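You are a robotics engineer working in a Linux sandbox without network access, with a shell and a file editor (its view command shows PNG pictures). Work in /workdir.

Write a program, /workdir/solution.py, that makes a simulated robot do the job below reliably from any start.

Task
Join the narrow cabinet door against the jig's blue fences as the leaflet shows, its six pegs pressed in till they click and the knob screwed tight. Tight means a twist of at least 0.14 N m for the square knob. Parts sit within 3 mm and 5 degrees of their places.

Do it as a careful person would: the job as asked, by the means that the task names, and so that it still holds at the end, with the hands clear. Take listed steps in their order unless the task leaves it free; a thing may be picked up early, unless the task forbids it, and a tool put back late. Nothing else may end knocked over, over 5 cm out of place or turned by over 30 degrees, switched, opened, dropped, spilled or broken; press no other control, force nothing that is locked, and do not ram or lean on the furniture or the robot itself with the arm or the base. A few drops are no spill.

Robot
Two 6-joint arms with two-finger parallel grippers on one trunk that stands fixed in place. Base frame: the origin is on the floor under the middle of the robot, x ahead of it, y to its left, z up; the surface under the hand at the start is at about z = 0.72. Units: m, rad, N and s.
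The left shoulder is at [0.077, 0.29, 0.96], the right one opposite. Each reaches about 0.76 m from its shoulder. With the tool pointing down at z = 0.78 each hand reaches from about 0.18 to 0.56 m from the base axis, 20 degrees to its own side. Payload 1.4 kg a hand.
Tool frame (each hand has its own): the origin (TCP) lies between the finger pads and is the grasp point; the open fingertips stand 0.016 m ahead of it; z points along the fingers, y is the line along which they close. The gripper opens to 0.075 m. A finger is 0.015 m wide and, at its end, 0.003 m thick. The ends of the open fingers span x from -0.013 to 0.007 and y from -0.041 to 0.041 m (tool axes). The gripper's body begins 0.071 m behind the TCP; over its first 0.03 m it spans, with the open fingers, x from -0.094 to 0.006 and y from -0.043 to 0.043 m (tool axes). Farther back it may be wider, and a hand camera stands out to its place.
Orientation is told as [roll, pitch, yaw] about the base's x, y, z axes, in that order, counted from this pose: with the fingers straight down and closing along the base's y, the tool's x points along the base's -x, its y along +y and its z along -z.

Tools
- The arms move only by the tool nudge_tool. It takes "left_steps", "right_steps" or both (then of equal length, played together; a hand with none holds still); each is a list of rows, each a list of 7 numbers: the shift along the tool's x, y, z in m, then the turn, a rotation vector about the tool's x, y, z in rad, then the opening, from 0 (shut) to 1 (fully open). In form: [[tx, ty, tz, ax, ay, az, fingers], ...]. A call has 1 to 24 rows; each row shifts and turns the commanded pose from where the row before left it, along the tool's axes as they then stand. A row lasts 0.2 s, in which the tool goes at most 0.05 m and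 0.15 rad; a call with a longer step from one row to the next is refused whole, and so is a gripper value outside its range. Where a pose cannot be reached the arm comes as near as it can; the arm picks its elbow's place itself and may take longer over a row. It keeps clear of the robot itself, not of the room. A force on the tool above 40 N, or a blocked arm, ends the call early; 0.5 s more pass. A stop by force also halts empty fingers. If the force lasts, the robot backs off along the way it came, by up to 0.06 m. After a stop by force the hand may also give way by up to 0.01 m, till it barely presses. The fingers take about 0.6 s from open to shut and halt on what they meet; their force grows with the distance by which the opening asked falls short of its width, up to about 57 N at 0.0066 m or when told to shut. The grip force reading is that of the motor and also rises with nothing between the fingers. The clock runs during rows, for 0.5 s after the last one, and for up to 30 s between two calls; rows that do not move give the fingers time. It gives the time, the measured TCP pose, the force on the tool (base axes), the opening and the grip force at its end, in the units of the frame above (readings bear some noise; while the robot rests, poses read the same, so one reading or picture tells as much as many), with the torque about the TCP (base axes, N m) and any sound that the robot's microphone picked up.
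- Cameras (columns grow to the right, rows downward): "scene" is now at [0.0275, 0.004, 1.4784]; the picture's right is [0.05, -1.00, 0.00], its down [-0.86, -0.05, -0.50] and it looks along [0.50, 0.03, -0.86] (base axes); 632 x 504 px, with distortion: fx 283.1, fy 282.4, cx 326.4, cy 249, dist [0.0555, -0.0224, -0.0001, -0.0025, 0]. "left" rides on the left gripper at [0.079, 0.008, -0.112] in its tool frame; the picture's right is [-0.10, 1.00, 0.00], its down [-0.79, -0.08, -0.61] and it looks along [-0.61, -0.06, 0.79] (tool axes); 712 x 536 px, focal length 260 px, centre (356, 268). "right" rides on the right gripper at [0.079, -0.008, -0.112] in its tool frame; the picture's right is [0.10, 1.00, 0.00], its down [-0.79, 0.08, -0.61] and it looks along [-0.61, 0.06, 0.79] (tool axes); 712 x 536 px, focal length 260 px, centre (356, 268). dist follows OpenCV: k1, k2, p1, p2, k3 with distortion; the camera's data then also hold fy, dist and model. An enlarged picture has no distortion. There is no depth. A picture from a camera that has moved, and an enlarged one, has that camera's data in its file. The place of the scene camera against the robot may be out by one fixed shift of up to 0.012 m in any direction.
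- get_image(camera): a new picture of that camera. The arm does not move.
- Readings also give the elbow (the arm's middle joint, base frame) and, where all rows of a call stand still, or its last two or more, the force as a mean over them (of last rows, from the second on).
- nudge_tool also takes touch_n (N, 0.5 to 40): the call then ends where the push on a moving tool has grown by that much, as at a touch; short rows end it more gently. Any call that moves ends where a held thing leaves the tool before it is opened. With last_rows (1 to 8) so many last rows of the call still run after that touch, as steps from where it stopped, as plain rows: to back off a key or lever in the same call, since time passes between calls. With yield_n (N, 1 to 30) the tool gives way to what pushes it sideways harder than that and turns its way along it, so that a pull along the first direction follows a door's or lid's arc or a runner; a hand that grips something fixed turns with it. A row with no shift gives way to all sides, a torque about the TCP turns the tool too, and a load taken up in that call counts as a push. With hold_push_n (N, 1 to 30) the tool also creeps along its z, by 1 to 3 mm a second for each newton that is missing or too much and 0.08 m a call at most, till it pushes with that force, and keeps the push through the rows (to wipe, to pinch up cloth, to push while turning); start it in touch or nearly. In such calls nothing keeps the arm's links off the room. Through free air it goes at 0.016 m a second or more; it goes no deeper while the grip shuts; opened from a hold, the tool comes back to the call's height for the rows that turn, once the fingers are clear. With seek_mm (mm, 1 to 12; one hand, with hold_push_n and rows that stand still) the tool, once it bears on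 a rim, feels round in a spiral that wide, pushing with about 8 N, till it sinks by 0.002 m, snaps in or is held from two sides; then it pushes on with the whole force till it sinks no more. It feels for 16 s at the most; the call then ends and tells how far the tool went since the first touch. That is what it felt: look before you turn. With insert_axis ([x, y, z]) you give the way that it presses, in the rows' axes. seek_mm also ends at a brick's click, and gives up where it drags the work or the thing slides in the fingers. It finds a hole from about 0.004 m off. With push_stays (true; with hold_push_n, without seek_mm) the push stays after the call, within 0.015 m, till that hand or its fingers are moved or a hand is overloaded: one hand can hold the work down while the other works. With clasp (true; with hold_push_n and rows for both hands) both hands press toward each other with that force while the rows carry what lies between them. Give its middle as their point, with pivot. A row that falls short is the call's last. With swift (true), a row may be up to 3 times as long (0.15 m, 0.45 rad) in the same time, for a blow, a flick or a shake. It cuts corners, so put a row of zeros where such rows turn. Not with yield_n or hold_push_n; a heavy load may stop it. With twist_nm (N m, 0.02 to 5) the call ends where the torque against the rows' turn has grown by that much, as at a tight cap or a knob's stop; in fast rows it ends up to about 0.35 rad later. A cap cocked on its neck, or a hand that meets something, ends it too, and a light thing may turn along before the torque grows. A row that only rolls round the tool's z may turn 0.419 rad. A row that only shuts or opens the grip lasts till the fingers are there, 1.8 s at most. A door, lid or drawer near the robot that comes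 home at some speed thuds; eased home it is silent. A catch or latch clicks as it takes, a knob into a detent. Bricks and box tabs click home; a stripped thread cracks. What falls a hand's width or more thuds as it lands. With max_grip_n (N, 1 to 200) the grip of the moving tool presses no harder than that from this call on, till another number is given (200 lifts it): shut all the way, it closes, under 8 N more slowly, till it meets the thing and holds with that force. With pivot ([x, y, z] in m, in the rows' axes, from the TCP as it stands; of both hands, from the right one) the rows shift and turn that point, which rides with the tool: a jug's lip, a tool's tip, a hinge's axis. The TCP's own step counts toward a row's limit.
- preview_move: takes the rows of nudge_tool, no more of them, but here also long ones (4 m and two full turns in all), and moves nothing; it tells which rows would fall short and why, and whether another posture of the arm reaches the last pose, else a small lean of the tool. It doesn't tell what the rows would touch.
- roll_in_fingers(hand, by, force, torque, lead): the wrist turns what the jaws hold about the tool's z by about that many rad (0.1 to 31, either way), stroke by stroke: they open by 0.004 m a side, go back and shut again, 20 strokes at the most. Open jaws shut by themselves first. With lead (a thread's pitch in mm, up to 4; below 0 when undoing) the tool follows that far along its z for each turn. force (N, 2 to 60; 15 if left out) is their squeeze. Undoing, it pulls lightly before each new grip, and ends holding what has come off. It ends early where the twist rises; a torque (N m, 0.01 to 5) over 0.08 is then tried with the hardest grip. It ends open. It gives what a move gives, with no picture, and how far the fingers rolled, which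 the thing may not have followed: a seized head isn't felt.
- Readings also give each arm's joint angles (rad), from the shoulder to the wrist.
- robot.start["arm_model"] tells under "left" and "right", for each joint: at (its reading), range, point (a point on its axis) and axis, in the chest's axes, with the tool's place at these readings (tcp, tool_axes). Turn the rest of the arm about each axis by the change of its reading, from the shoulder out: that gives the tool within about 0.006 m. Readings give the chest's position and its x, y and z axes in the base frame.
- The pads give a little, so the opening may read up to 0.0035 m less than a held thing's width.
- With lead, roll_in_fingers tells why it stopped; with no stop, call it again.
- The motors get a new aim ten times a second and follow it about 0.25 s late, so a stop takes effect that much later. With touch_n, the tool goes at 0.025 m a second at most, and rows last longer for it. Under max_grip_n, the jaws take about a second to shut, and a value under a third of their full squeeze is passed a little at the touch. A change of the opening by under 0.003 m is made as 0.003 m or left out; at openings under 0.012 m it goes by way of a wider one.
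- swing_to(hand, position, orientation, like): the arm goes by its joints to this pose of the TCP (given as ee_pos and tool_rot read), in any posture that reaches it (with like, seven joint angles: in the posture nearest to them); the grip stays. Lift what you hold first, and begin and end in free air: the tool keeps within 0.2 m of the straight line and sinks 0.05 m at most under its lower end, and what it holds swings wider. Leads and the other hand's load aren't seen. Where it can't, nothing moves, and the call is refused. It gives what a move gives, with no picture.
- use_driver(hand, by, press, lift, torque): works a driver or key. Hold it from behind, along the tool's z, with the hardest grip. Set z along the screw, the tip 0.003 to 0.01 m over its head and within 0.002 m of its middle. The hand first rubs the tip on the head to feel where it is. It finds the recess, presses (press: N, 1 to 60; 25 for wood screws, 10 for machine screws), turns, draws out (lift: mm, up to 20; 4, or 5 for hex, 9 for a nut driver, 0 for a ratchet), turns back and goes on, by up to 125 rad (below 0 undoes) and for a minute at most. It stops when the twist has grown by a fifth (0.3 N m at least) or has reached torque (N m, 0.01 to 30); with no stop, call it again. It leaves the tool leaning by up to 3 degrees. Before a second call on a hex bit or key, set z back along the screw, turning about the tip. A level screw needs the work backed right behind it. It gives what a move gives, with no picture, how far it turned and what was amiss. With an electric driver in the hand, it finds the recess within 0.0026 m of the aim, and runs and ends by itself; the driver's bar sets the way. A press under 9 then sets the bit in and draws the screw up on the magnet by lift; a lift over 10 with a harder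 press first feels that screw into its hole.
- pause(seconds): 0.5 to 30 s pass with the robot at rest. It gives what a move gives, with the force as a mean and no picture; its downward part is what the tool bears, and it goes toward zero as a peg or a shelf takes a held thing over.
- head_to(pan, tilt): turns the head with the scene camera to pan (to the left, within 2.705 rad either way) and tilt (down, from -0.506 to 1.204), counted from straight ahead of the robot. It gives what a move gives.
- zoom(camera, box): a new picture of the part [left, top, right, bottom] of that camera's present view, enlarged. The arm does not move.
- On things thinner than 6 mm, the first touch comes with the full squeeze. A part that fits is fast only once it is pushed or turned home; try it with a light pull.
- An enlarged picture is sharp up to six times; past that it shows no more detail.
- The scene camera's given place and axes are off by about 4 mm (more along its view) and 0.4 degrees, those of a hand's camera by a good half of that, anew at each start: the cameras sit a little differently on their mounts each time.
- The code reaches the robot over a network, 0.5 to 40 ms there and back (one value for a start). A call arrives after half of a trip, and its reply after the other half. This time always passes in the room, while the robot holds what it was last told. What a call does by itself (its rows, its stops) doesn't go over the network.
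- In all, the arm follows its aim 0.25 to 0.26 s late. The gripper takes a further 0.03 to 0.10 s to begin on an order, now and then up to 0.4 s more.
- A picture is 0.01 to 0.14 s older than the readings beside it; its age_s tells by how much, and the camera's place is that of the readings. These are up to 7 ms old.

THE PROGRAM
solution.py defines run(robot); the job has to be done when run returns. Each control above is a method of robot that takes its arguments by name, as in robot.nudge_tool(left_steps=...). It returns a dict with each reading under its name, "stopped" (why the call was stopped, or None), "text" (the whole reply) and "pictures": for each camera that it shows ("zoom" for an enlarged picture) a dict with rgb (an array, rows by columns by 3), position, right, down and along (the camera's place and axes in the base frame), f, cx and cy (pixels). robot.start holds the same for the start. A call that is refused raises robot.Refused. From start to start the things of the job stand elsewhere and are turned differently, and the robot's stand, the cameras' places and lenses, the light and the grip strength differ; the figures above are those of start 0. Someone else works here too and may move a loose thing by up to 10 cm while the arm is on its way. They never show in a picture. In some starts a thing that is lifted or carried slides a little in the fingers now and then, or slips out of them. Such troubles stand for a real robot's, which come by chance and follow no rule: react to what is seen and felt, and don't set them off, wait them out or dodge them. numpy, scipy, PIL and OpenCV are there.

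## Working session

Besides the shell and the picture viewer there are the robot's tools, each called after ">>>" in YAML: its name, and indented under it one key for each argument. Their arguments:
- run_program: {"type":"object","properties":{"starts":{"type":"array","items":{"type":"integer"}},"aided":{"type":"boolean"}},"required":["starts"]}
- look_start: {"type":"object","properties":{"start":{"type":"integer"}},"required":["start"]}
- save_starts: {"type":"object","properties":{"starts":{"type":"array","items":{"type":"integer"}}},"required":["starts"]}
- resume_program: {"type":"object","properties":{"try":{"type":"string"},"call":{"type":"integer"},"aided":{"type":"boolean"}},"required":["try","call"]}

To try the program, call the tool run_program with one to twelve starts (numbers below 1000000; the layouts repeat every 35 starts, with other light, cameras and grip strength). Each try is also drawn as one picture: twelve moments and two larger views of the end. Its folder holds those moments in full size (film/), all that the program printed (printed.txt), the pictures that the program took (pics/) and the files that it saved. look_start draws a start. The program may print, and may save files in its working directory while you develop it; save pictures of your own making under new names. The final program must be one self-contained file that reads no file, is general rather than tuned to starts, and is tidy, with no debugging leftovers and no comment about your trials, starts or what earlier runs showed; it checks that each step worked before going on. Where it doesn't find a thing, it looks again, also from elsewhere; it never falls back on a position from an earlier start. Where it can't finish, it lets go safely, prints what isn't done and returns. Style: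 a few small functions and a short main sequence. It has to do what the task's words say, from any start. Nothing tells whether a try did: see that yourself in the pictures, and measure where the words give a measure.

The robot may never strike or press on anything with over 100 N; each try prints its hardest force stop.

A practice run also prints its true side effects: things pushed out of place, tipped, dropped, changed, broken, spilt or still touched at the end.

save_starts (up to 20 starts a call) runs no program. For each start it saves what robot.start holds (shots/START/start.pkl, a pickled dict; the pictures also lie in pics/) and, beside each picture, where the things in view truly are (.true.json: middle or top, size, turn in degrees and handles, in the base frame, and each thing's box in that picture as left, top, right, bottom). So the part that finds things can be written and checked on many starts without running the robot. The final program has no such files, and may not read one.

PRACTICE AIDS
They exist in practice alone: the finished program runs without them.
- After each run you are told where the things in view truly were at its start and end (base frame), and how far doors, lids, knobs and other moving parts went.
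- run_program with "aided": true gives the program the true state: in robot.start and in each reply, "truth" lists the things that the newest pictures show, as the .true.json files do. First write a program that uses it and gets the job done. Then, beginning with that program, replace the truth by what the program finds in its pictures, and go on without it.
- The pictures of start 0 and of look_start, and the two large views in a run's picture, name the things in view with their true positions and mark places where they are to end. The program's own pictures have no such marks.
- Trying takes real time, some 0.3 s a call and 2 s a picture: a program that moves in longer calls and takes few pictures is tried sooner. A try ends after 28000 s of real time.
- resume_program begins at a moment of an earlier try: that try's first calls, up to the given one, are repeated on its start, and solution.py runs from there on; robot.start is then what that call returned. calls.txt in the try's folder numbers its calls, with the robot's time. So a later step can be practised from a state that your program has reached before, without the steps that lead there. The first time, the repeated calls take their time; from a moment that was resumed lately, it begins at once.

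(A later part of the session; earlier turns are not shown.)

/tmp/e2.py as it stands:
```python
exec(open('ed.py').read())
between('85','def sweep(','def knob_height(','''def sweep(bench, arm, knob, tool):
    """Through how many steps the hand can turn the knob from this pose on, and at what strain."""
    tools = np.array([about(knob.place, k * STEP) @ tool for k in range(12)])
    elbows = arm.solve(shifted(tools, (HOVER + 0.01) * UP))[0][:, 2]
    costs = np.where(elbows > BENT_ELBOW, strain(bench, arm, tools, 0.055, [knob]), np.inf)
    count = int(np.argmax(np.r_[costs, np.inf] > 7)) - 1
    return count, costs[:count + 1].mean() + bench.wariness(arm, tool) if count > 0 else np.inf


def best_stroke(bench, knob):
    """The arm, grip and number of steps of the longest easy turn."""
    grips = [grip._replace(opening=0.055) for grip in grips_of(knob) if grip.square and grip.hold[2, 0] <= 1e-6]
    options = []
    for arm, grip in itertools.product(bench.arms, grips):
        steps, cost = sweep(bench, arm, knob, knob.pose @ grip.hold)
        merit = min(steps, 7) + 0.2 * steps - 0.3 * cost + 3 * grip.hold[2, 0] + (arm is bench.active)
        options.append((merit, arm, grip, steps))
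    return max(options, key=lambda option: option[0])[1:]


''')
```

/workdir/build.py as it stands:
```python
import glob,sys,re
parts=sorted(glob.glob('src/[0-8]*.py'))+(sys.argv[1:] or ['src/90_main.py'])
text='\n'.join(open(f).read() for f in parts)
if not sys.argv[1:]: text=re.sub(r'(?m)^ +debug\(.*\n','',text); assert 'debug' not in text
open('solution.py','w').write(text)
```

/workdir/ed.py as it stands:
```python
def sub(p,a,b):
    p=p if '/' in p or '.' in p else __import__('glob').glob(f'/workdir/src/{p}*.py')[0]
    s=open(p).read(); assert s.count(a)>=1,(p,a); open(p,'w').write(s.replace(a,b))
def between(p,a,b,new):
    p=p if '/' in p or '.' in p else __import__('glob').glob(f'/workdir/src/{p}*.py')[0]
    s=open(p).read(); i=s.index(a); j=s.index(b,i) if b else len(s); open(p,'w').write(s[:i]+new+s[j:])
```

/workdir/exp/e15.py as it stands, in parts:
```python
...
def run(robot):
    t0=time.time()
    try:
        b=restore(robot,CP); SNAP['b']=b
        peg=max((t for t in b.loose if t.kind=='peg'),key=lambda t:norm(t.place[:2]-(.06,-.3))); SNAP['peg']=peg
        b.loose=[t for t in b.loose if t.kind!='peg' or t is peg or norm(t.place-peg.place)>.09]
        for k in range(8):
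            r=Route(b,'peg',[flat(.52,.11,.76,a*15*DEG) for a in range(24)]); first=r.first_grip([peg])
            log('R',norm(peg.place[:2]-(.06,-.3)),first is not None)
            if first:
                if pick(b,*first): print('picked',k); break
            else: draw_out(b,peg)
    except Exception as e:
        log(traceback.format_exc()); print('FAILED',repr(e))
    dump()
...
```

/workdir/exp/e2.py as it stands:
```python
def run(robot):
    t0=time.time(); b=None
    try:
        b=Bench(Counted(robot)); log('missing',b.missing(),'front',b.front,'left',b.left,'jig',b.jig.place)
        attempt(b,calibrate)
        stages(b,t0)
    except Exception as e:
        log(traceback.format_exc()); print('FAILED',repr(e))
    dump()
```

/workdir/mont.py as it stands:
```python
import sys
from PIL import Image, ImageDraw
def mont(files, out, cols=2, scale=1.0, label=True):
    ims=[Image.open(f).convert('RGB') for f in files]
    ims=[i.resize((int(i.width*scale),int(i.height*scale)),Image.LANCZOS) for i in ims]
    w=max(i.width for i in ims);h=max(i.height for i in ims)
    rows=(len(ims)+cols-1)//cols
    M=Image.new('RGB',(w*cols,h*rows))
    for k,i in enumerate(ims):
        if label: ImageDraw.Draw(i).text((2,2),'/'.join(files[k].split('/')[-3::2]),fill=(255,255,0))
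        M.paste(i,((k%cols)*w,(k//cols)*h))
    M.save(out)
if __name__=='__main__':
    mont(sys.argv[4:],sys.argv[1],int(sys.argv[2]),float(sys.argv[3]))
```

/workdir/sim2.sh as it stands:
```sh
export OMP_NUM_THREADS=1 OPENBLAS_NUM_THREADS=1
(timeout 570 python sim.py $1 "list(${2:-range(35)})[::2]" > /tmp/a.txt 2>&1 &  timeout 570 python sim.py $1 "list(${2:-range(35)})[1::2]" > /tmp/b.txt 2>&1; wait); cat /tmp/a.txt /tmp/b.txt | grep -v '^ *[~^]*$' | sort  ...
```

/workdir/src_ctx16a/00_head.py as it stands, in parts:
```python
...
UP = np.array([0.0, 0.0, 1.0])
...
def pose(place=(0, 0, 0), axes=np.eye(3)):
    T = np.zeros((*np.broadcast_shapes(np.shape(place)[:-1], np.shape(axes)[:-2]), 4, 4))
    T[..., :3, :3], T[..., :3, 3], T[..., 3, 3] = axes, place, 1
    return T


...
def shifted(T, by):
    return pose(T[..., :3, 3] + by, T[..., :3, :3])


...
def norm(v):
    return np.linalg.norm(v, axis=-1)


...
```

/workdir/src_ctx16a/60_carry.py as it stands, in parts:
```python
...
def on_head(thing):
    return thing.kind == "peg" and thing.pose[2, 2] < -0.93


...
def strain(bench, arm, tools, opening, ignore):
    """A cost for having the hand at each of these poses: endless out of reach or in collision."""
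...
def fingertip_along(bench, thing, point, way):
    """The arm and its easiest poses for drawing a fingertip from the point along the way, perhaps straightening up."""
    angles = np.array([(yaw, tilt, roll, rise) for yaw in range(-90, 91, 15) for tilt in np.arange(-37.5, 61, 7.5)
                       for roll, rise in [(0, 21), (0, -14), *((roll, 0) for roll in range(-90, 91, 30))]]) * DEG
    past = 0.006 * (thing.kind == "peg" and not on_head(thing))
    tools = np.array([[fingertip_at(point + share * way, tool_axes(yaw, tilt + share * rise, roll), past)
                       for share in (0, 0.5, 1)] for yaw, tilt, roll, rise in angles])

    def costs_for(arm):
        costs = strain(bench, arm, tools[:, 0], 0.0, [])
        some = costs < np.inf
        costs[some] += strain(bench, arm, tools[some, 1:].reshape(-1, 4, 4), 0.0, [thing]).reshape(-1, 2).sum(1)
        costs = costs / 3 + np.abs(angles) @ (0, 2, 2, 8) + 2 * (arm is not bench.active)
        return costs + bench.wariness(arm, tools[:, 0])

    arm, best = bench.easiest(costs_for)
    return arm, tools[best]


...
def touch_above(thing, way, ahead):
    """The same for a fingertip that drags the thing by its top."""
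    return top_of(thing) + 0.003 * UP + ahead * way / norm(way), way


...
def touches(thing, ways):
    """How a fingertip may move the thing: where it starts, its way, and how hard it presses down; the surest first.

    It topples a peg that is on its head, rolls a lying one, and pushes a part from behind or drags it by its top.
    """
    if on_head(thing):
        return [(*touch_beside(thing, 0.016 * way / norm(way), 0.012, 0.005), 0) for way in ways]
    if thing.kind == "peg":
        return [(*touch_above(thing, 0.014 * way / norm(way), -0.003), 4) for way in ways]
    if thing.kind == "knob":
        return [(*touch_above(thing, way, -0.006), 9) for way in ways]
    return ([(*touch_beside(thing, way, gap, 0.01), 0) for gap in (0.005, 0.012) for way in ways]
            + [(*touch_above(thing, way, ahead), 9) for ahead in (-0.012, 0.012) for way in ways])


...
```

```bash
cd /workdir && cat src/50_bench.py
```

```text
# ---------------------------------------------------------------- the bench and what lies on it

PARTS = ["stile", "stile", "rail", "rail", "knob rail", "panel", "panel", "knob", "holder"] + ["peg"] * 6
LOOKOUTS = [(x, y, TABLE) for x in (0.27, 0.45, 0.62) for y in (-0.45, -0.25, -0.05, 0.15, 0.35)]
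DOOR_PLAY = sliding(0.002, 0.008)
TIP_SIDES = [(5.5, 16), (-5.2, 15), (-23.2, -6), (-70, -61), (6, -61), (6, -6)]


def finger_points():
    """Points on the edges of the finger on the +y side when shut, with the room that each needs."""
    corners = np.array([(x, np.interp(-z, (-16, 6, 61), (3.2, 6, 26)), z) for x, z in TIP_SIDES])
    shares = [np.linspace(0, 1, n, endpoint=False)[:, None] for n in (4, 8, 6, 1, 6, 8)]
    outer = np.vstack([a + (b - a) * share for a, b, share in zip(corners, np.roll(corners, -1, 0), shares)])
    points = np.vstack([outer, outer * (1, 0, 1)]) / 1000
    return points, np.interp(-points[:, 2], (0, 0.05), (0.0, 0.003))


FINGER_POINTS, FINGER_ROOM = finger_points()
BODY_POINTS = np.array(list(itertools.product((-94, -60, -25, 6), np.linspace(-43, 43, 7), (-71, -101)))) / 1000
BODY_ROOM = np.interp(BODY_POINTS[:, 0], (-0.094, -0.025), (0.0115, 0.003))
STALK_POINTS = np.array([(79, -9, -114), (79, 9, -114), (60, 0, -119), (40, 0, -124), (20, 0, -129), (-44, 0, -140),
                         (-44, 0, -190)]) / 1000
STALK_ROOM = [0.017, 0.017, 0.01, 0.01, 0.01, 0.045, 0.055]


def hand_points(opening, body_room=BODY_ROOM):
    finger = FINGER_POINTS + (0, opening / 2, 0)
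    return (np.vstack([finger, finger * (1, -1, 1), BODY_POINTS, STALK_POINTS]),
            np.r_[FINGER_ROOM, FINGER_ROOM, body_room, STALK_ROOM])


BASE_PLATE = block("base plate", -1, 0.19, -0.45, 0.45, 0.81, 0.92)


def plate_gaps(arm, q):
    """The room between the hand and the robot's own base plate, which the robot judges by its readings."""
    return clearance(arm.chain(q)[0], *hand_points(0.05, BODY_ROOM.clip(max=0.003)), [BASE_PLATE])


class Bench:
    """What is known about the table, the things on it and the arms.

    `focus` is the thing last handled, `play` how freely the closed frame may slide, and `whim` how much chance goes
    into the choice of a way.
    """

    def __init__(self, robot):
        self.robot, self.arms = robot, [Arm(robot, "left"), Arm(robot, "right")]
        self.loose, self.joined, self.lost, self.mishaps = [], [], [], []
        self.active, self.focus, self.picture, self.play, self.whim = None, None, None, FIXED, 0.0
        for arm in self.arms:
            arm.park()
        for pan, tilt in ((0.0, 1.04), (0.1, 0.98), (-0.1, 1.1)):
            robot.head_to(pan=pan, tilt=tilt)
            self.scene = Picture(robot.get_image(camera="scene")["pictures"]["scene"])
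            picture = self.head_picture()
            view = Overview(picture, picture.told, [TRUNK])
            self.jig = view.find_jig()
            if self.jig.match > 0.6:
                break
        else:
            raise Trouble("the jig is not in sight")
        self.leaflet, self.head = view.find_leaflet(self.jig), view.camera
        self.left = view.table_edge(apply(self.jig.pose, (-0.05, 0.05, 0)), (0, 1, 0))[1]
        self.furnish()
        self.find_loose(self.overview(picture, self.head, [TRUNK]))
        self.front = min(apply(thing.pose, thing.shape.skin)[:, 0].min() for thing in self.things)

    def overview(self, picture, camera, cover):
        return Overview(picture, camera, [self.leaflet, *cover], self.left)

    def furnish(self):
        self.furniture = [Thing("leaflet", self.leaflet.pose, LEAFLET_STAND),
                          block("chest", self.jig.place[0] - 0.14, 2, self.left, 2, 0, TABLE + 0.125)]

    @property
    def things(self):
        """All that stands on the table."""
        held = [arm.held for arm in self.arms]
        return [thing for thing in (self.jig, *self.joined, *self.loose) if thing not in held]

    def head_zoom(self, points):
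        pixels = self.scene.pixels(self.scene.told, points)
        middle = (pixels.min(0) + pixels.max(0)) / 2
        half = self.scene.size / 2 * max(1 / 6, ((np.ptp(pixels, axis=0) + 8) / self.scene.size).max())
        return self.robot.zoom(camera="scene", box=np.r_[middle - half, middle + half].tolist())["pictures"]["zoom"]

    def head_picture(self):
        tiles = itertools.product(((0.17, 0.45), (0.45, 0.83)), ((-0.6, -0.19), (-0.19, 0.19), (0.19, 0.6)))
        return mosaic([self.head_zoom(box(*xs, *ys, TABLE, TABLE)) for xs, ys in tiles])

    def missing(self):
        return list((Counter(PARTS) - Counter(thing.kind for thing in self.joined + self.loose)).elements())

    def find_loose(self, view):
        """Looks for the missing things: lying flat anywhere, and fallen near where one of their kind was lost."""
        found = view.find_parts([kind for kind in self.missing() if kind != "peg"], self.things)
        lost = {thing.kind for thing in self.lost} - {"peg", "holder"}
        self.loose += [thing for thing in found if thing.kind not in lost]
        for kind in (kind for kind in self.missing() if kind in lost):
            rivals = [thing for thing in found
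                      if thing.kind == kind and not any(overlap(thing, other) for other in self.things)]
            places = [thing.place for thing in self.lost if thing.kind == kind][-2:]
            self.loose += view.find_fallen(kind, places, rivals, self.things)
        self.loose += view.find_pegs(self.missing().count("peg"), self.things)
        debug("found", self, view)

    def find_door(self, picture):
        """Finds the closed frame as one piece, from its place at the fences outward, and then its front stile alone.

        Loose things that stand on the door have moved with it.
        """
        rail = next(thing for thing in self.joined if thing.kind == "knob rail")
        before, riders = rail.pose, [thing for thing in self.loose if self.stands_on_door(thing)]
        for thing in self.joined:
            thing.pose = thing.home
        for things, scales in ((self.joined, (2, 8, 20)), ([self.joined[len(SLOTS) - 1]], (1, 4))):
            loose, cover = [(thing, FIXED) for thing in things], self.things_but(*things)
            fits = [Fit([picture], self.head, np.eye(4), FIXED, loose, cover, things, scale * DOOR_PLAY)
                    .search().refine() for scale in scales]
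            fits[np.argmax([fit.overall - 0.003 * scale for fit, scale in zip(fits, scales)])].move_group()
        change = flat(*rail.place, wrap(heading(rail.pose) - heading(before), np.pi)) @ pose(-before[:3, 3])
        for thing in riders:
            thing.pose = change @ thing.pose

    def stands_on_door(self, thing):
        gap = clearance(thing.pose[None], thing.shape.skin, 0.0, self.joined)[0]
        return thing.place[2] > DOOR_TOP - 0.008 and gap < 0.006

    def survey(self, by_head=True):
        """Keeps the things that are still where they were, and looks for the others and the last one handled anew."""
        self.use(None)
        view = self.overview(self.head_picture(), self.head, [TRUNK])
        if self.play.size:
            self.find_door(view.picture)
        while 0 < len(self.joined) <= len(SLOTS) and not all(map(view.covers_board, self.joined)):
            self.loose, self.play = self.loose + [self.joined.pop()], FIXED
        for thing in list(self.loose):
            if thing.kind == "peg" or thing is self.focus or not view.still_there(thing, self.things):
                self.loose.remove(thing)
                self.lost.append(thing)
        if by_head:
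            self.find_loose(view)

    def search(self, kind):
        """Looks down with the hands' cameras on one part of the table after the other, till such a thing is found."""
        places = [thing.place for thing in self.lost if thing.kind == kind] or [self.blind_spot(kind)]
        for spot in sorted(LOOKOUTS, key=lambda spot: norm(np.subtract(spot, places[-1]))):
            with contextlib.suppress(Trouble):
                self.look_down_on(spot)
            if any(thing.kind == kind for thing in self.loose):
                return
        raise Trouble(f"no {kind} is in sight")

    @staticmethod
    def blind_spot(kind):
        """Where the head camera misses a thing most easily: a peg far off, a part behind the robot's base plate."""
        return (0.6, -0.3, 0) if kind == "peg" else (0.2, 0, 0)

    def look_down_on(self, spot):
        angles = np.array(list(itertools.product(range(-90, 91, 30), range(-10, 41, 10)))) * DEG
        tools = np.array([pose(spot, tool_axes(*pair)) @ pose((-0.02, 0, -0.17)) for pair in angles])
        costs = 8 * angles[:, 1] - np.abs(angles[:, 0])
        arm, best = self.easiest(lambda arm: strain(self, arm, tools, 0.075, []) + costs)
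        arm.opening = 0.075
        self.travel(arm, tools[best])
        self.look(arm)
        self.find_loose(self.overview(arm.wide_picture(), arm.pose @ arm.mount, gripper_things(arm.pose, arm.width)))

    def easiest(self, costs_for):
        """The arm and the option with the least cost."""
        costs = np.array([costs_for(arm) for arm in self.arms])
        side, best = np.unravel_index(costs.argmin(), costs.shape)
        if costs.min() == np.inf:
            raise Trouble("no hand gets there")
        return self.arms[side], best

    def inspect(self, part, root):
        """Parks the hands and measures a part against the jig in an enlarged picture of the head camera."""
        self.use(None)
        self.focus = part
        picture = Picture(self.head_zoom(apply(self.jig.pose, box(-0.165, 0.02, -0.35, 0.024, 0.012, 0.03))))
        if self.play.size:
            self.find_door(picture)
        else:
            doubt = sliding(0.0005, 0)
            Fit([picture], self.head, np.eye(4), doubt, [(part, root)], self.things_but(part)).search().keep()
        loose = [(part, root), (self.jig, FIXED)]
        loose += [(thing, self.looseness(thing)) for thing in self.joined if thing is not part]
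        fit = Fit([picture], self.head, np.eye(4), spread(0.0005, 0.0005, 0.0005, 0, 0, 0.001), loose,
                  group=self.joined, play=self.play).refine((4, 3, 3, 2))
        debug("inspect", fit, part)
        if fit.matches[0] < 0.5:
            raise Trouble(f"the {part.kind} is not where it should be")
        fit.keep()

    def fasten(self, thing, home):
        """Notes that the thing is now a part of the door."""
        self.loose, self.mishaps, thing.home = [other for other in self.loose if other is not thing], [], home
        self.joined.append(thing)
        for arm in self.arms:
            arm.clicked = False

    def wariness(self, arm, tools):
        """A cost for poses of the hand like those in which this step has gone wrong."""
        scale = 1 / np.array([0.05, 0.05, np.inf, 0.3, 0.3, 0.3])
        return sum(8 * np.exp(-norm(twist_to(T, tools) * scale) ** 2) for other, T in self.mishaps if other is arm)

    def choice(self, kind):
        """The loose things of this kind; if some have strayed onto the jig, where they are in the way, only those."""
        if all(thing.kind != kind for thing in self.loose):
            self.search(kind)
        things, work = [thing for thing in self.loose if thing.kind == kind], [self.jig, *self.joined]
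        return [thing for thing in things if clearance(thing.pose[None], thing.shape.skin, 0.0, work) < 0.004] or things

    def things_but(self, *these):
        return [thing for thing in self.things if thing not in these]

    def obstacles(self, *ignore):
        return self.things_but(*ignore) + self.furniture + [TABLE_TOP]

    def use(self, arm):
        """Only one arm at a time is over the table."""
        if self.active not in (None, arm):
            self.active.park()
        self.active = arm

    def room(self, tools, opening, ignore=()):
        """How far a hand stays from everything at each of these poses."""
        return clearance(tools, *hand_points(opening), self.obstacles(*ignore))

    def gaps(self, tools, arm):
        """The same for this arm's hand as it is, with what it holds."""
        gaps = self.room(tools, max(arm.opening, arm.width))
        if arm.held:
            load = apply(inverse(arm.hold), arm.held.shape.skin)
            gaps = np.minimum(gaps, clearance(tools, load, 0.0, self.obstacles()))
        return gaps

    def heights(self, arm, tools):
        """The least heights at which the hand passes over everything along these poses, with gentle slopes."""
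        lifts = np.arange(0, 0.16, 0.007)
        gaps = self.gaps(shifted(tools, lifts[:, None, None] * UP).reshape(-1, 4, 4), arm).reshape(len(lifts), -1)
        needed = tools[:, 2, 3] + lifts[(gaps >= np.minimum(0.012, gaps.max(0) - 0.001)).argmax(0)]
        legs = twist_to(tools[:-1], tools[1:])
        way = np.r_[0, np.cumsum(norm(legs[:, :2]) + 0.1 * norm(legs[:, 3:]))]
        apart = (np.abs(way - way[:, None]) - 0.02).clip(0)
        return np.maximum(tools[:, 2, 3], np.where(needed > tools[:, 2, 3], needed - 0.6 * apart, 0).max(1))

    def passage(self, arm, target, end, detour):
        """The joints' way to the target, bowed aside by the detour and lifted over everything, and its least gap."""
        here, best = arm.pose, (0.0, None)
        across = np.linspace(arm.q, end, int(max(np.abs(end - arm.q).max(), 8 * norm(detour)) / 0.025) + 2)
        level = shifted(arm.true(across)[0], np.outer(np.sin(np.linspace(0, np.pi, len(across))), detour))
        level[:, 2, 3] = np.maximum(level[:, 2, 3] * (not arm.held), np.linspace(here[2, 3], target[2, 3], len(level)))
        heights = self.heights(arm, level)
        for lift in (0.0, 0.015, 0.03, 0.05, 0.08, 0.12, 0.18):
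            level[:, 2, 3] = np.maximum(heights, min(here[2, 3], target[2, 3]) + lift)
            up, down = arm.solve(straight(here, level[0]), arm.q)[0], arm.solve(straight(level[-1], target), end)[0]
            path = np.vstack([up, arm.solve(level, across, 8)[0], down])
            gaps = np.minimum(self.gaps(arm.true(path)[0], arm), plate_gaps(arm, path) + 0.005)
            gap = gaps[len(up):-len(down)].min()
            legs_free = gaps[:len(up)].min() > min(0, gaps[0]) - 0.002 and gaps[-len(down):].min() > 0
            if legs_free and gap > best[0] and np.abs(np.diff(path, axis=0)).max() < 0.3:
                best = gap, path
            if best[0] > 0.01:
                break
        return best

    def travel(self, arm, target):
        """Lifts the hand just enough to pass over everything, and brings it to the target."""
        self.use(arm)
        if not arm.held and arm.width > arm.opening + 0.02:
            arm.grip(arm.opening)
        (end, miss), best = arm.solve(target), (0.0, None)
        if miss > 0.003:
            raise Trouble("the place is out of reach")
        for x, y in ((0, 0), (-0.08, 0), (-0.04, -0.08), (-0.04, 0.08), (0.06, 0)):
            best = max(best, self.passage(arm, target, end, np.array([x, y, 0])), key=lambda way: way[0])
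            if best[0] > 0.006:
                break
        if best[0] < 0.001:
            raise Trouble("there is no free way")
        if not arm.follow(best[1], 0.4 if arm.held else 0.9):
            raise Trouble("the hand was stopped on its way")

    def look(self, arm, focus=None, root=FIXED, close=None):
        """Fits the things in the hand's picture, and in one enlarged around the close points; the arm learns from it.

        Tells how well the focus matched.
        """
        self.picture = arm.picture()
        pictures = [self.picture] + ([] if close is None else [arm.picture(close, 0.012)])
        tool, loose = arm.pose, [(focus, root)] if focus else []
        for thing in self.things:
            pixels = self.picture.pixels(tool @ arm.mount, apply(thing.pose, thing.shape.points))
            size = thing.shape.radius * self.picture.f / norm(thing.place - tool[:3, 3])
            if thing is not focus and self.picture.within(pixels).mean() > 0.05 and size > 20:
                loose.append((thing, FIXED))
        if not loose:
            return 0.0
        cover = [self.leaflet, *gripper_things(tool, arm.width)]
        if arm.held:
            arm.held.pose = tool @ inverse(arm.hold)
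            cover.append(arm.held)
        rough = Fit(pictures, tool, arm.mount, arm.doubt(arm.q), loose, cover, self.joined, self.play).search()
        loose = [(thing, root if thing in (focus, self.jig) else self.looseness(thing)) for thing, root in loose]
        fit = Fit(pictures, tool, arm.mount, arm.doubt(arm.q), loose, cover, self.joined, self.play)
        fit.guess[:len(rough.guess)] = rough.guess
        fit.refine()
        debug("look", fit, arm, focus)
        if fit.overall < 0.45:
            return 0.0
        arm.learn(arm.q, fit)
        fit.move_group()
        if focus and fit.matches[0] > 0.45:
            focus.pose = fit.poses()[1]
        return fit.matches[0] if focus else fit.overall

    def looseness(self, thing):
        shift = 0.0005 if thing in self.joined else 0.001
        return sliding(shift, min(0.03, 0.6 * shift / thing.shape.radius))

    def calibrate(self, arm):
        """A few looks at the jig from different sides teach the arm its errors."""
        middle = apply(self.jig.pose, (-0.11, -0.165 + 0.04 * arm.sign, 0))
        ahead = np.arctan2(*(middle - arm.pivots[0])[1::-1])
        views = [((-0.05, 0, 0.17), 0, 12), ((-0.02, 0.05, 0.11), -0.7, 25), ((-0.05, -0.05, 0.1), 0.7, 15),
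                 ((-0.03, 0, 0.08), 0, 30)]
        mounted, good = False, 0
        for offset, yaw, tilt in views * 2:
            tilts = tilt + np.arange(-20, 31, 5)
            targets = np.array([pose(middle + offset, tool_axes(ahead + yaw, angle * DEG)) for angle in tilts])
            costs = strain(self, arm, targets, 0.075, []) + 0.04 * np.abs(tilts - tilt)
            with contextlib.suppress(Trouble):
                self.travel(arm, targets[costs.argmin()])
                mounted = mounted or arm.find_mount()
                good += self.look(arm) > 0.6
            if mounted and good == len(views):
                return
        raise Trouble(f"the {arm.side} camera does not match what it sees")
```

```bash
cd /workdir && head -30 sim.py && time bash sim2.sh f "[0,11]"
```

```text
"""offline planning harness: perfect arms, no pictures"""
exec(open('dev.py').read())
import traceback
VERB='-v' in sys.argv
class Refused(Exception): pass
class Fake:
    Refused=Refused
    def __init__(s,start):
        s.start=start; s.L={h:Linkage(start,h) for h in ('left','right')}; s.calls=0
        for l in s.L.values(): l.errors=l.errors*0
        s.cmd={h:read_pose(start,h) for h in s.L}; s.q={h:l.zero for h,l in s.L.items()}; s.w={h:.075 for h in s.L}; s.rows=0
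    def reply(s):
        r={'stopped':None,'text':''}
        for h,l in s.L.items():
            T=l.chain(s.q[h])[0]; r[h+'_ee_pos']=T[:3,3]; r[h+'_tool_rot']=Rotation.from_matrix(T[:3,:3]@FINGERS_DOWN).as_euler('xyz'); r[h+'_width']=s.w[h]; r[h+'_ft_force']=[0,0,0]; r[h+'_joint angles']=np.insert(s.q[h],2,0); r[h+'_moment']=[0,0,0]
        return r
    def nudge_tool(s,**k):
        s.calls+=1
        for h in s.L:
            for row in k.get(h+'_steps',[]):
                assert norm(row[:3])<=.05 and norm(row[3:6])<=.15 and 0<=row[6]<=1,row
                s.cmd[h]=s.cmd[h]@pose(row[:3],turn(row[3:6])); s.rows+=1
                held=s.arms[h=='right'].held or (STATE['b'].focus if k.get('max_grip_n') else None)
                s.w[h]=max(row[6]*.075,{'peg':.014,'knob':.03,'stile':.042,'panel':.058}.get(held.kind,.04) if held else 0)
            if h+'_steps' in k: s.q[h]=s.L[h].solve(s.cmd[h],s.q[h],40)[0]
        return s.reply()
    def swing_to(s,hand,position,orientation,**k):
        s.calls+=1; s.cmd[hand]=pose(position,Rotation.from_euler('xyz',orientation).as_matrix()@FINGERS_DOWN); s.q[hand]=s.L[hand].solve(s.cmd[hand])[0]; return s.reply()
FRICTION_LAG=FRICTION_LAG*0; USUAL_ERRORS=USUAL_ERRORS*0
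Bench.look=lambda *a,**k:1.0
0 ok 17s | L30 l22 r28 | L10 l22 l22 | L30 l22 l22 | L30 l22 l22 | R30 r22 l22 | L30 r22 r22 | L20 r22 l22
11 ok 42s | L20 l22 r22 | L-33 l22 l10 | R30 l22 l22 | L-28 R20 l22 l10 | R10 r22 r22 | L30 r22 r10 | DRAG38 R20 r10 l-12
real	0m43.405s
user	0m57.880s
sys	0m1.144s
```

```bash
cd /workdir && grep -n '"peg"' src/10_shapes.py; cat > /tmp/e.py <<'EOF'
exec(open('ed.py').read())
sub('60','''        return [(*touch_above(thing, 0.014 * way / norm(way), -0.003), 4) for way in ways]''',
'''        neck = -0.006 * thing.pose[:3, 2] * (1, 1, 0)
        drags = [touch_above(thing, 0.02 * way / norm(way), ahead) for ahead in (-0.005, -0.002) for way in ways]
        return [(point + neck, way, 4) for point, way in drags]''')
EOF
python /tmp/e.py && python build.py exp/util.py exp/e15.py
```

```text
93:    "peg": Shape([lathe((7, -5), (7, 3.3), (6.2, 4.4), (3, 5)), lathe((1.7, -17), (3, -14.6), (3, -5))], step=1),
```

>>> resume_program:
  try: "051_start193"
  call: 491
  aided: true

```text
start 193: the program ran to its end; ended at 904 s after 261 calls; force stops 0; side effects: cd holder was pushed out of place; picture: runs/053_start193/film.png
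truly, at the start (base frame, m): door stile middle [0.417, 0.142, 0.729], turned -90.0 degrees; door stile middle [0.353, 0.107, 0.729], turned 89.0 degrees; door rail middle [0.529, 0.469, 0.729], turned -89.0 degrees; door rail middle [0.368, 0.387, 0.729], turned -115.0 degrees; knob rail middle [0.527, 0.373, 0.735], turned 114.0 degrees; raised panel middle [0.544, -0.364, 0.729], turned 12.0 degrees; raised panel middle [0.383, -0.176, 0.729], turned -100.0 degrees; walnut peg middle [0.498, -0.11, 0.727], turned 102.0 degrees; walnut peg middle [0.471, -0.192, 0.727], turned -141.0 degrees; walnut peg middle [0.384, -0.272, 0.727], turned 173.0 degrees; walnut peg middle [0.742, -0.101, 0.727], turned 73.0 degrees; walnut peg middle [0.703, -0.142, 0.727], turned 20.0 degrees; walnut peg middle [0.647, -0.247, 0.727], turned 6.0 degrees; square knob middle [0.629, 0.439, 0.732], turned 93.0 degrees; peg holder middle [0.575, -0.18, 0.729], turned -90.0 degrees
truly, at the end (base frame, m): door stile middle [0.604, 0.11, 0.741], turned -90.0 degrees; door stile middle [0.516, 0.109, 0.741], turned 90.0 degrees; door rail middle [0.56, 0.11, 0.741], turned 90.0 degrees; door rail middle [0.56, 0.255, 0.741], turned -90.0 degrees; knob rail middle [0.56, -0.035, 0.747], turned 90.0 degrees; raised panel middle [0.56, 0.038, 0.741], turned 90.0 degrees; raised panel middle [0.561, 0.182, 0.741], turned -90.0 degrees; walnut peg middle [0.498, -0.11, 0.727], turned 102.0 degrees; walnut peg middle [0.447, -0.201, 0.727], turned -155.0 degrees; walnut peg middle [0.384, -0.272, 0.727], turned 173.0 degrees; walnut peg middle [0.584, -0.149, 0.727], turned -165.0 degrees; walnut peg middle [0.703, -0.142, 0.727], turned 20.0 degrees; walnut peg middle [0.647, -0.247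, 0.727], turned 6.0 degrees; square knob middle [0.629, 0.439, 0.732], turned 93.0 degrees; peg holder middle [0.509, -0.223, 0.729], turned -87.0 degrees; leaflet middle [0.823, 0.206, 0.853], turned -90.0 degrees
truly, parts that move: right hall chest top drawer slides from 0 (shut) to 250 (open) mm: 0 at the start, 0 to 0 on the way, 0 at the end
```

```bash
cd /workdir; grep -v 'press ' runs/053_start193/log.txt | cut -c1-230 | head -120; cat runs/053_start193/printed.txt
```

```text
[491] R 0.699 False
[494] o1 look right 0.81 arm [-0.2 -0.7  0.5 -0.  -0.1  0.1]
[494] o2 peg 0.91 [-0.2 -0.6 -0.  -0.   0.  -1.3]
[500] o3 look right 0.83 arm [-0.2 -0.3  0.8 -0.1 -0.1 -0. ] peg 0.82 [ 0.5 -0.1  0.8]
[501] SNAP above 4 peg [ 731. -105.  727.] axis -106 true [([742.0, -101.0, 727.0], 73.0), ([703.0, -142.0, 727.0], 20.0)] tip [741.3 -94.1 746.2] [-2.9 -1.1  1. ]
[511] hand z [ 0.74  0.43 -0.51] y [-0.63  0.22 -0.74] q [ 0.3   1.48  0.75 -0.09  1.38 -1.15]
[512] SNAP down 5 peg [ 731. -105.  727.] axis -106 true [([742.0, -101.0, 727.0], 73.0), ([703.0, -142.0, 727.0], 20.0)] tip [740.  -94.6 728.2] [-3.  -1.8  1.8]
[513] dragging [-6.66 -6.24  4.89] [-1.   0.5  2.9]
[514] dragging [-5.92 -5.54  4.47] [2.2 2.8 2.5]
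[515] dragging [-3.06 -3.66  5.28] [1.1 2.9 2.9]
[516] dragging [-1.99 -2.67  5.21] [1.9 3.2 3.6]
[518] SNAP dragged 6 peg [ 731. -105.  727.] axis -106 true [([733.0, -104.0, 727.0], -175.0), ([703.0, -142.0, 727.0], 20.0)] tip [726.6 -99.7 726.1] [-0.8 -0.4  0.4]
[518] drawn right peg 4 [-17.32 -10.     0.  ] 60 [-2.69 -3.96  3.53] [-0.8 -0.4  0.4]
[520] o7 look right 0.68 arm [-0.8  0.9  0.2 -0.  -0.  -0. ]
[520] o8 peg 0.80 [ 1.5 -1.   0.   0.   0.  18.4]
[520] R 0.690 False
[522] o9 look right 0.62 arm [-0.6 -0.1 -0.   0.1 -0.  -0.1]
[522] o10 peg 0.80 [ 1.4  0.9  0.  -0.  -0.   9.4]
[529] o11 look right 0.79 arm [-0.8 -0.1  0.3 -0.1 -0.1  0. ] peg 0.82 [-0.3  0.6 -4.7]
[530] SNAP above 12 peg [ 724.9 -108.2  727. ] axis -83 true [([733.0, -104.0, 727.0], -174.0), ([703.0, -142.0, 727.0], 20.0)] tip [ 733.9 -100.4  746.2] [-1.1  0.2 -0.1]
[555] hand z [ 0.79 -0.   -0.62] y [0.53 0.5  0.68] q [0.28 1.52 0.55 0.21 1.8  1.23]
[556] SNAP down 13 peg [ 724.9 -108.2  727. ] axis -83 true [([733.0, -104.0, 727.0], -174.0), ([703.0, -142.0, 727.0], 20.0)] tip [ 733.6 -100.   728.4] [ 1.4  0.9 -1.2]
[557] dragging [-8.31 -4.27  3.46] [0.1 0.5 1.8]
[558] dragging [-6.71 -3.74  3.11] [2.8 2.5 2.6]
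[559] dragging [-3.86 -2.64  3.21] [3.5 2.2 3.7]
[560] dragging [-2.79 -2.02  3.64] [3.1 2.9 2.9]
[562] SNAP dragged 14 peg [ 724.9 -108.2  727. ] axis -83 true [([725.0, -109.0, 727.0], -161.0), ([703.0, -142.0, 727.0], 20.0)] tip [ 721.3 -106.3  727.4] [-1.1 -0.2  0.2]
[562] drawn right peg 4 [-17.32 -10.     0.  ] 52 [-3.62 -2.89  2.2 ] [-1.1 -0.2  0.2]
[564] o15 look right 0.75 arm [-0.4  1.5 -0.4  0.  -0.1  0. ]
[564] o16 peg 0.85 [ 1.2  0.4  0.   0.  -0.  13.5]
[564] R 0.684 False
[566] o17 look right 0.77 arm [-0.5 -0.7 -0.6  0.1 -0.  -0.1]
[566] o18 peg 0.76 [-1.  -1.   0.   0.   0.  -3.3]
[571] o19 look right 0.68 arm [-0.1 -0.1  0.2 -0.2 -0.  -0. ] peg 0.74 [0.  0.  1.6]
[572] SNAP above 20 peg [ 716.9 -113.1  727. ] axis -71 true [([725.0, -109.0, 727.0], -161.0), ([703.0, -142.0, 727.0], 20.0)] tip [ 723.4 -104.7  744.5] [1.  0.6 0.3]
[588] hand z [ 0.69  0.4  -0.61] y [-0.7   0.6  -0.39] q [ 0.27  1.52  0.49  0.25  1.37 -0.68]
[589] SNAP down 21 peg [ 716.9 -113.1  727. ] axis -71 true [([725.0, -109.0, 727.0], -161.0), ([703.0, -142.0, 727.0], 20.0)] tip [ 724.3 -105.   728.9] [-3.2 -0.5  1. ]
[590] dragging [-8.38 -3.21  2.83] [2.5 1.4 1.3]
[591] dragging [-5.79 -2.05  3.91] [3.  2.  4.1]
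[592] dragging [-3.55 -0.82  3.92] [2.2 1.5 4.9]
[594] SNAP dragged 22 peg [ 716.9 -113.1  727. ] axis -71 true [([713.0, -110.0, 726.0], -89.0), ([703.0, -142.0, 727.0], 20.0)] tip [ 709.7 -103.6  726.9] [-2.   0.8  1.4]
[594] drawn right peg 4 [-20.   0.   0.] 52 [-4.33 -1.3   2.65] [-2.   0.8  1.4]
[596] o23 look right 0.70 arm [-0.4  0.6 -0.  -0.2  0.1  0.1]
[596] o24 peg 0.63 [ 0.4 -6.2  0.   0.   0.  -4.1]
[596] R 0.673 False
[598] o25 look right 0.77 arm [ 0.1 -0.6  0.2 -0.  -0.1  0. ]
[598] o26 peg 0.73 [-0.5  0.7  0.   0.   0.   0.3]
[604] o27 look right 0.84 arm [-0.3 -0.2 -0.  -0.1  0.1 -0.1] peg 0.80 [0.6 0.9 1.8]
[605] SNAP above 28 peg [ 708.  -116.8  727. ] axis -73 true [([715.0, -113.0, 727.0], -165.0), ([703.0, -142.0, 727.0], 20.0)] tip [ 713.4 -105.3  744.9] [-4.1 -0.4  0. ]
[617] hand z [ 0.76  0.2  -0.62] y [-0.26  0.97 -0.  ] q [0.29 1.46 0.61 0.19 1.6  0.01]
[618] SNAP down 29 peg [ 708.  -116.8  727. ] axis -73 true [([715.0, -113.0, 727.0], -165.0), ([703.0, -142.0, 727.0], 20.0)] tip [ 713.7 -104.3  728.8] [-0.4  0.8  0.4]
[619] dragging [-6.83 -3.35 -5.89] [4.7 2.  5.7]
[620] dragging [-3.31 -1.49 -6.58] [3.9 1.6 5.5]
[622] SNAP dragged 30 peg [ 708.  -116.8  727. ] axis -73 true [([715.0, -114.0, 727.0], -165.0), ([703.0, -142.0, 727.0], 20.0)] tip [ 702.6 -118.2  736.9] [0.4 0.2 2.6]
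[622] drawn right peg 4 [-17.32 -10.     0.  ] 52 [-3.88 -1.9  -7.57] [0.4 0.2 2.6]
[624] o31 look right 0.68 arm [-0.   0.  -0.4 -0.   0.1 -0.1]
[624] o32 peg 0.62 [ 6.4  3.1  0.  -0.  -0.  -0.3]
[624] R 0.671 False
[626] o33 look right 0.73 arm [ 0.6 -0.9 -0.1 -0.  -0.1 -0. ]
[626] o34 peg 0.68 [ 0.1  0.4  0.   0.   0.  -1.5]
[632] o35 look right 0.75 arm [-0.7 -0.3  0.2 -0.1 -0.  -0. ] peg 0.80 [0.5 0.3 1.9]
[633] SNAP above 36 peg [ 706.9 -117.9  727. ] axis -73 true [([715.0, -114.0, 727.0], -165.0), ([703.0, -142.0, 727.0], 20.0)] tip [ 711.4 -106.   744.7] [-2.3 -1.6  1. ]
[643] hand z [ 0.76  0.2  -0.62] y [-0.25  0.97  0.  ] q [0.29 1.45 0.63 0.18 1.6  0.02]
[644] SNAP down 37 peg [ 706.9 -117.9  727. ] axis -73 true [([715.0, -114.0, 727.0], -165.0), ([703.0, -142.0, 727.0], 20.0)] tip [ 714.  -111.3  728.4] [-3.1  0.3  2.4]
[645] dragging [-7.03 -4.37 -6.72] [4.4 2.7 5.9]
[646] dragging [-1.26 -0.29 -4.78] [3.4 1.1 5.9]
[648] SNAP dragged 38 peg [ 706.9 -117.9  727. ] axis -73 true [([715.0, -114.0, 727.0], -165.0), ([703.0, -142.0, 727.0], 20.0)] tip [ 698.9 -120.6  734.4] [-1.6  0.   2.8]
[648] drawn right peg 4 [-17.32 -10.     0.  ] 52 [-1.57 -0.36 -5.58] [-1.6  0.   2.8]
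[650] o39 look right 0.66 arm [-0.4  0.2 -0.5 -0.   0.2 -0.1]
[650] o40 peg 0.60 [ 8.2  4.3  0.  -0.  -0.  -1.5]
[650] R 0.670 False
[652] o41 look right 0.71 arm [ 0.8 -0.7  0.2  0.  -0.  -0.1]
[652] o42 peg 0.66 [0.4 1.2 0.  0.  0.  1.3]
[664] o43 look right 0.78 arm [-0.3 -0.2  0.9 -0.  -0.1 -0. ] peg 0.83 [ 0.4 -0.1 -0.1]
[665] SNAP above 44 peg [ 706.4 -118.2  727. ] axis -73 true [([715.0, -114.0, 727.0], -165.0), ([703.0, -142.0, 727.0], 20.0)] tip [ 712.9 -105.6  746.4] [-2.3 -0.3 -0.4]
[676] hand z [ 0.76  0.2  -0.62] y [-0.26  0.97  0.  ] q [0.29 1.44 0.64 0.18 1.59 0.02]
[677] SNAP down 45 peg [ 706.4 -118.2  727. ] axis -73 true [([715.0, -114.0, 727.0], -165.0), ([703.0, -142.0, 727.0], 20.0)] tip [ 714.5 -111.7  729.7] [-3.4 -0.3  1. ]
[678] dragging [-7.22 -3.99 -4.96] [2.5 1.6 4.5]
[679] dragging [-3.39 -1.14 -5.54] [3.5 2.2 5.6]
[681] SNAP dragged 46 peg [ 706.4 -118.2  727. ] axis -73 true [([715.0, -114.0, 727.0], -165.0), ([703.0, -142.0, 727.0], 20.0)] tip [ 701.9 -120.   736.6] [-0.6 -1.1  2.6]
[681] drawn right peg 4 [-17.32 -10.     0.  ] 52 [-3.97 -1.46 -6.35] [-0.6 -1.1  2.6]
[683] o47 look right 0.67 arm [-0.1  0.1 -0.3 -0.   0.1 -0.1]
[683] o48 peg 0.59 [ 7.4  3.9  0.   0.   0.  -1.3]
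[683] R 0.671 False
[685] o49 look right 0.72 arm [ 0.7 -1.   0.  -0.  -0.  -0.1]
[685] o50 peg 0.66 [ 0.5  1.2  0.  -0.  -0.   1. ]
[695] o51 look right 0.76 arm [-0.9  0.2  0.4 -0.1 -0.1 -0. ] peg 0.80 [ 0.2 -0.1  0.6]
[696] SNAP above 52 peg [ 706.5 -118.3  727. ] axis -73 true [([715.0, -114.0, 727.0], -165.0), ([703.0, -142.0, 727.0], 20.0)] tip [ 712.4 -105.6  745.4] [-2.  -0.2  2.2]
[707] hand z [ 0.76  0.2  -0.62] y [-0.26  0.97  0.  ] q [0.28 1.44 0.64 0.17 1.59 0.02]
[708] SNAP down 53 peg [ 706.5 -118.3  727. ] axis -73 true [([715.0, -114.0, 727.0], -165.0), ([703.0, -142.0, 727.0], 20.0)] tip [ 714.3 -112.2  729.5] [-2.9 -0.4  0.1]
[709] dragging [-7.56 -4.34 -4.94] [3.4 3.3 5.7]
[710] dragging [-1.38  0.34 -3.51] [3.4 2.9 5.5]
[712] SNAP dragged 54 peg [ 706.5 -118.3  727. ] axis -73 true [([715.0, -114.0, 727.0], -165.0), ([703.0, -142.0, 727.0], 20.0)] tip [ 699.3 -122.1  734.1] [-1.   0.3  2.7]
[712] drawn right peg 4 [-17.32 -10.     0.  ] 52 [-1.8   0.19 -4.27] [-1.   0.3  2.7]
[714] o55 look right 0.61 arm [-0.4 -0.1 -0.4 -0.   0.2 -0.1]
[714] o56 peg 0.57 [ 8.7  5.   0.   0.  -0.  -1.7]
[714] R 0.671 False
[716] o57 look right 0.74 arm [ 0.4 -0.5  0.  -0.  -0.  -0. ]
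[716] o58 peg 0.66 [ 0.6  1.   0.   0.   0.  -0. ]
[727] o59 look right 0.75 arm [-0.6 -0.1  0.1 -0.2 -0.  -0. ] peg 0.80 [0.3 0.1 1.8]
[728] SNAP above 60 peg [ 706.7 -118.4  727. ] axis -73 true [([715.0, -114.0, 727.0], -165.0), ([703.0, -142.0, 727.0], 20.0)] tip [ 712.2 -106.1  744.9] [ 3.6  1.  -1.4]
[744] hand z [ 0.76  0.21 -0.62] y [-0.26  0.97  0.  ] q [0.28 1.45 0.63 0.18 1.59 0.02]
[745] SNAP down 61 peg [ 706.7 -118.4  727. ] axis -73 true [([715.0, -114.0, 727.0], -165.0), ([703.0, -142.0, 727.0], 20.0)] tip [ 714.  -112.2  728.8] [-2.8 -1.2  1.1]
[746] dragging [-4.17 -2.02 -4.  ] [3.2 2.3 6.1]
[747] dragging [-3.73 -1.62 -5.57] [3.5 3.  5.3]
[748] dragging [-2.19 -1.12 -6.31] [3.7 2.1 5.4]
[750] SNAP dragged 62 peg [ 706.7 -118.4  727. ] axis -73 true [([703.0, -142.0, 727.0], 20.0)] tip [ 700.  -120.7  736.5] [-0.4  0.   1.7]
[750] drawn right peg 4 [-17.32 -10.     0.  ] 52 [-2.59 -1.28 -7.22] [-0.4  0.   1.7]
[752] o63 look right 0.50 arm [ 0.2  0.3 -0.1  0.   0.  -0. ]
[752] o64 peg 0.87 [ -9.8 -19.2   0.   -0.    0.  -94.4]
```

```bash
cd /workdir && cat > /tmp/e.py <<'EOF'
exec(open('ed.py').read())
sub('60','''    past = 0.006 * (thing.kind == "peg" and not on_head(thing))
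''','''    past, sink = (0.006, 0.011) if thing.kind == "peg" and not on_head(thing) else (0.0, 0.0)
''')
sub('60','''        costs[some] += strain(bench, arm, tools[some, 1:].reshape(-1, 4, 4), 0.0, [thing]).reshape(-1, 2).sum(1)
        costs = costs / 3 + np.abs(angles) @ (0, 2, 2, 8) + 2 * (arm is not bench.active)
''','''        low = shifted(tools[some], -sink * UP).reshape(-1, 4, 4)
        costs[some] += strain(bench, arm, low, 0.0, [thing]).reshape(-1, 3).sum(1)
        costs = costs / 4 + np.abs(angles) @ (0, 2, 2, 8) + 2 * (arm is not bench.active)
''')
sub('60','''    It topples a peg that is on its head, rolls a lying one, and pushes a part from behind or drags it by its top.''',
'''    It topples a peg that is on its head, hooks a lying one, and pushes a part from behind or drags it by its top.''')
EOF
python /tmp/e.py && sed -i "s/^        b.loose=\[t for t in b.loose if t.kind!='peg' or t is peg.*$/        b.loose=[t for t in b.loose if t.kind!='peg' or t is peg or norm(t.place-peg.place)>.09]/; s/for k in range(8)/for k in range(9)/" exp/e15.py && python build.py exp/util.py exp/e15.py && python mont.py /tmp/m.png 4 0.5 runs/053_start193/o00[456]_* runs/053_start193/o01[34]_* runs/053_start193/o02[129]_* runs/053_start193/o030_* runs/053_start193/o03[78]_*  runs/053_start193/o062_*
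```

```text
(no output)
```

>>> resume_program:
  try: "051_start193"
  call: 491
  aided: true

```text
start 193: the program ran to its end; ended at 816 s after 163 calls; force stops 0; side effects: cd peg3 is still touched; picture: runs/054_start193/film.png
truly, at the start (base frame, m): door stile middle [0.417, 0.142, 0.729], turned -90.0 degrees; door stile middle [0.353, 0.107, 0.729], turned 89.0 degrees; door rail middle [0.529, 0.469, 0.729], turned -89.0 degrees; door rail middle [0.368, 0.387, 0.729], turned -115.0 degrees; knob rail middle [0.527, 0.373, 0.735], turned 114.0 degrees; raised panel middle [0.544, -0.364, 0.729], turned 12.0 degrees; raised panel middle [0.383, -0.176, 0.729], turned -100.0 degrees; walnut peg middle [0.498, -0.11, 0.727], turned 102.0 degrees; walnut peg middle [0.471, -0.192, 0.727], turned -141.0 degrees; walnut peg middle [0.384, -0.272, 0.727], turned 173.0 degrees; walnut peg middle [0.742, -0.101, 0.727], turned 73.0 degrees; walnut peg middle [0.703, -0.142, 0.727], turned 20.0 degrees; walnut peg middle [0.647, -0.247, 0.727], turned 6.0 degrees; square knob middle [0.629, 0.439, 0.732], turned 93.0 degrees; peg holder middle [0.575, -0.18, 0.729], turned -90.0 degrees
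truly, at the end (base frame, m): door stile middle [0.604, 0.11, 0.741], turned -90.0 degrees; door stile middle [0.516, 0.109, 0.741], turned 90.0 degrees; door rail middle [0.56, 0.11, 0.741], turned 90.0 degrees; door rail middle [0.56, 0.255, 0.741], turned -90.0 degrees; knob rail middle [0.56, -0.035, 0.747], turned 90.0 degrees; raised panel middle [0.56, 0.038, 0.741], turned 90.0 degrees; raised panel middle [0.561, 0.182, 0.741], turned -90.0 degrees; walnut peg middle [0.498, -0.11, 0.727], turned 102.0 degrees; walnut peg middle [0.471, -0.192, 0.727], turned -141.0 degrees; walnut peg middle [0.384, -0.272, 0.727], turned 173.0 degrees; walnut peg middle [0.696, -0.127, 0.742], turned -157.0 degrees; walnut peg middle [0.694, -0.148, 0.727], turned -76.0 degrees; walnut peg middle [0.647, -0.247, 0.727], turned 6.0 degrees; square knob middle [0.629, 0.439, 0.732], turned 93.0 degrees; peg holder middle [0.575, -0.18, 0.729], turned -90.0 degrees; leaflet middle [0.823, 0.206, 0.853], turned -90.0 degrees
picked 4
```

```bash
cd /workdir && cp -r src src_ctx16b && (time bash sim2.sh p "[10,18,34,13]") 2>&1 | tail -8; python build.py exp/util.py exp/e2.py
```

```text
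10 ok 30s | R20 >20 | R-28 >62 R20 | L54 >-36 L20 | R30 L50 >-40 L20 | R50 L50 >-40 L20 | DRAG52 R54 L50 >-40 L20
13 ok 31s | R40 >40 | R45 >45 R20 | L50 >-40 L40 | R20 L-28 >62 L30 | R30 L-28 >62 L30 | PUSH30 R30 L50 >-40 L20
18 ok 28s | R-28 >62 R40 | R50 >-40 R20 | R-28 >62 L30 | R30 L-28 >62 L20 | R45 L-28 >62 L20 | DRAG60 DRAG52 DRAG52 R45 L50 >-40 L20
34 ok 41s | R50 >-40 R30 | R-28 >62 R20 | R20 L-33 >57 L30 | R10 L50 >-40 L20 | R40 L-28 >62 L20 | DRAG52 DRAG52 R45 L50 >-40 L20

real	1m11.432s
user	2m8.476s
sys	0m0.750s
```

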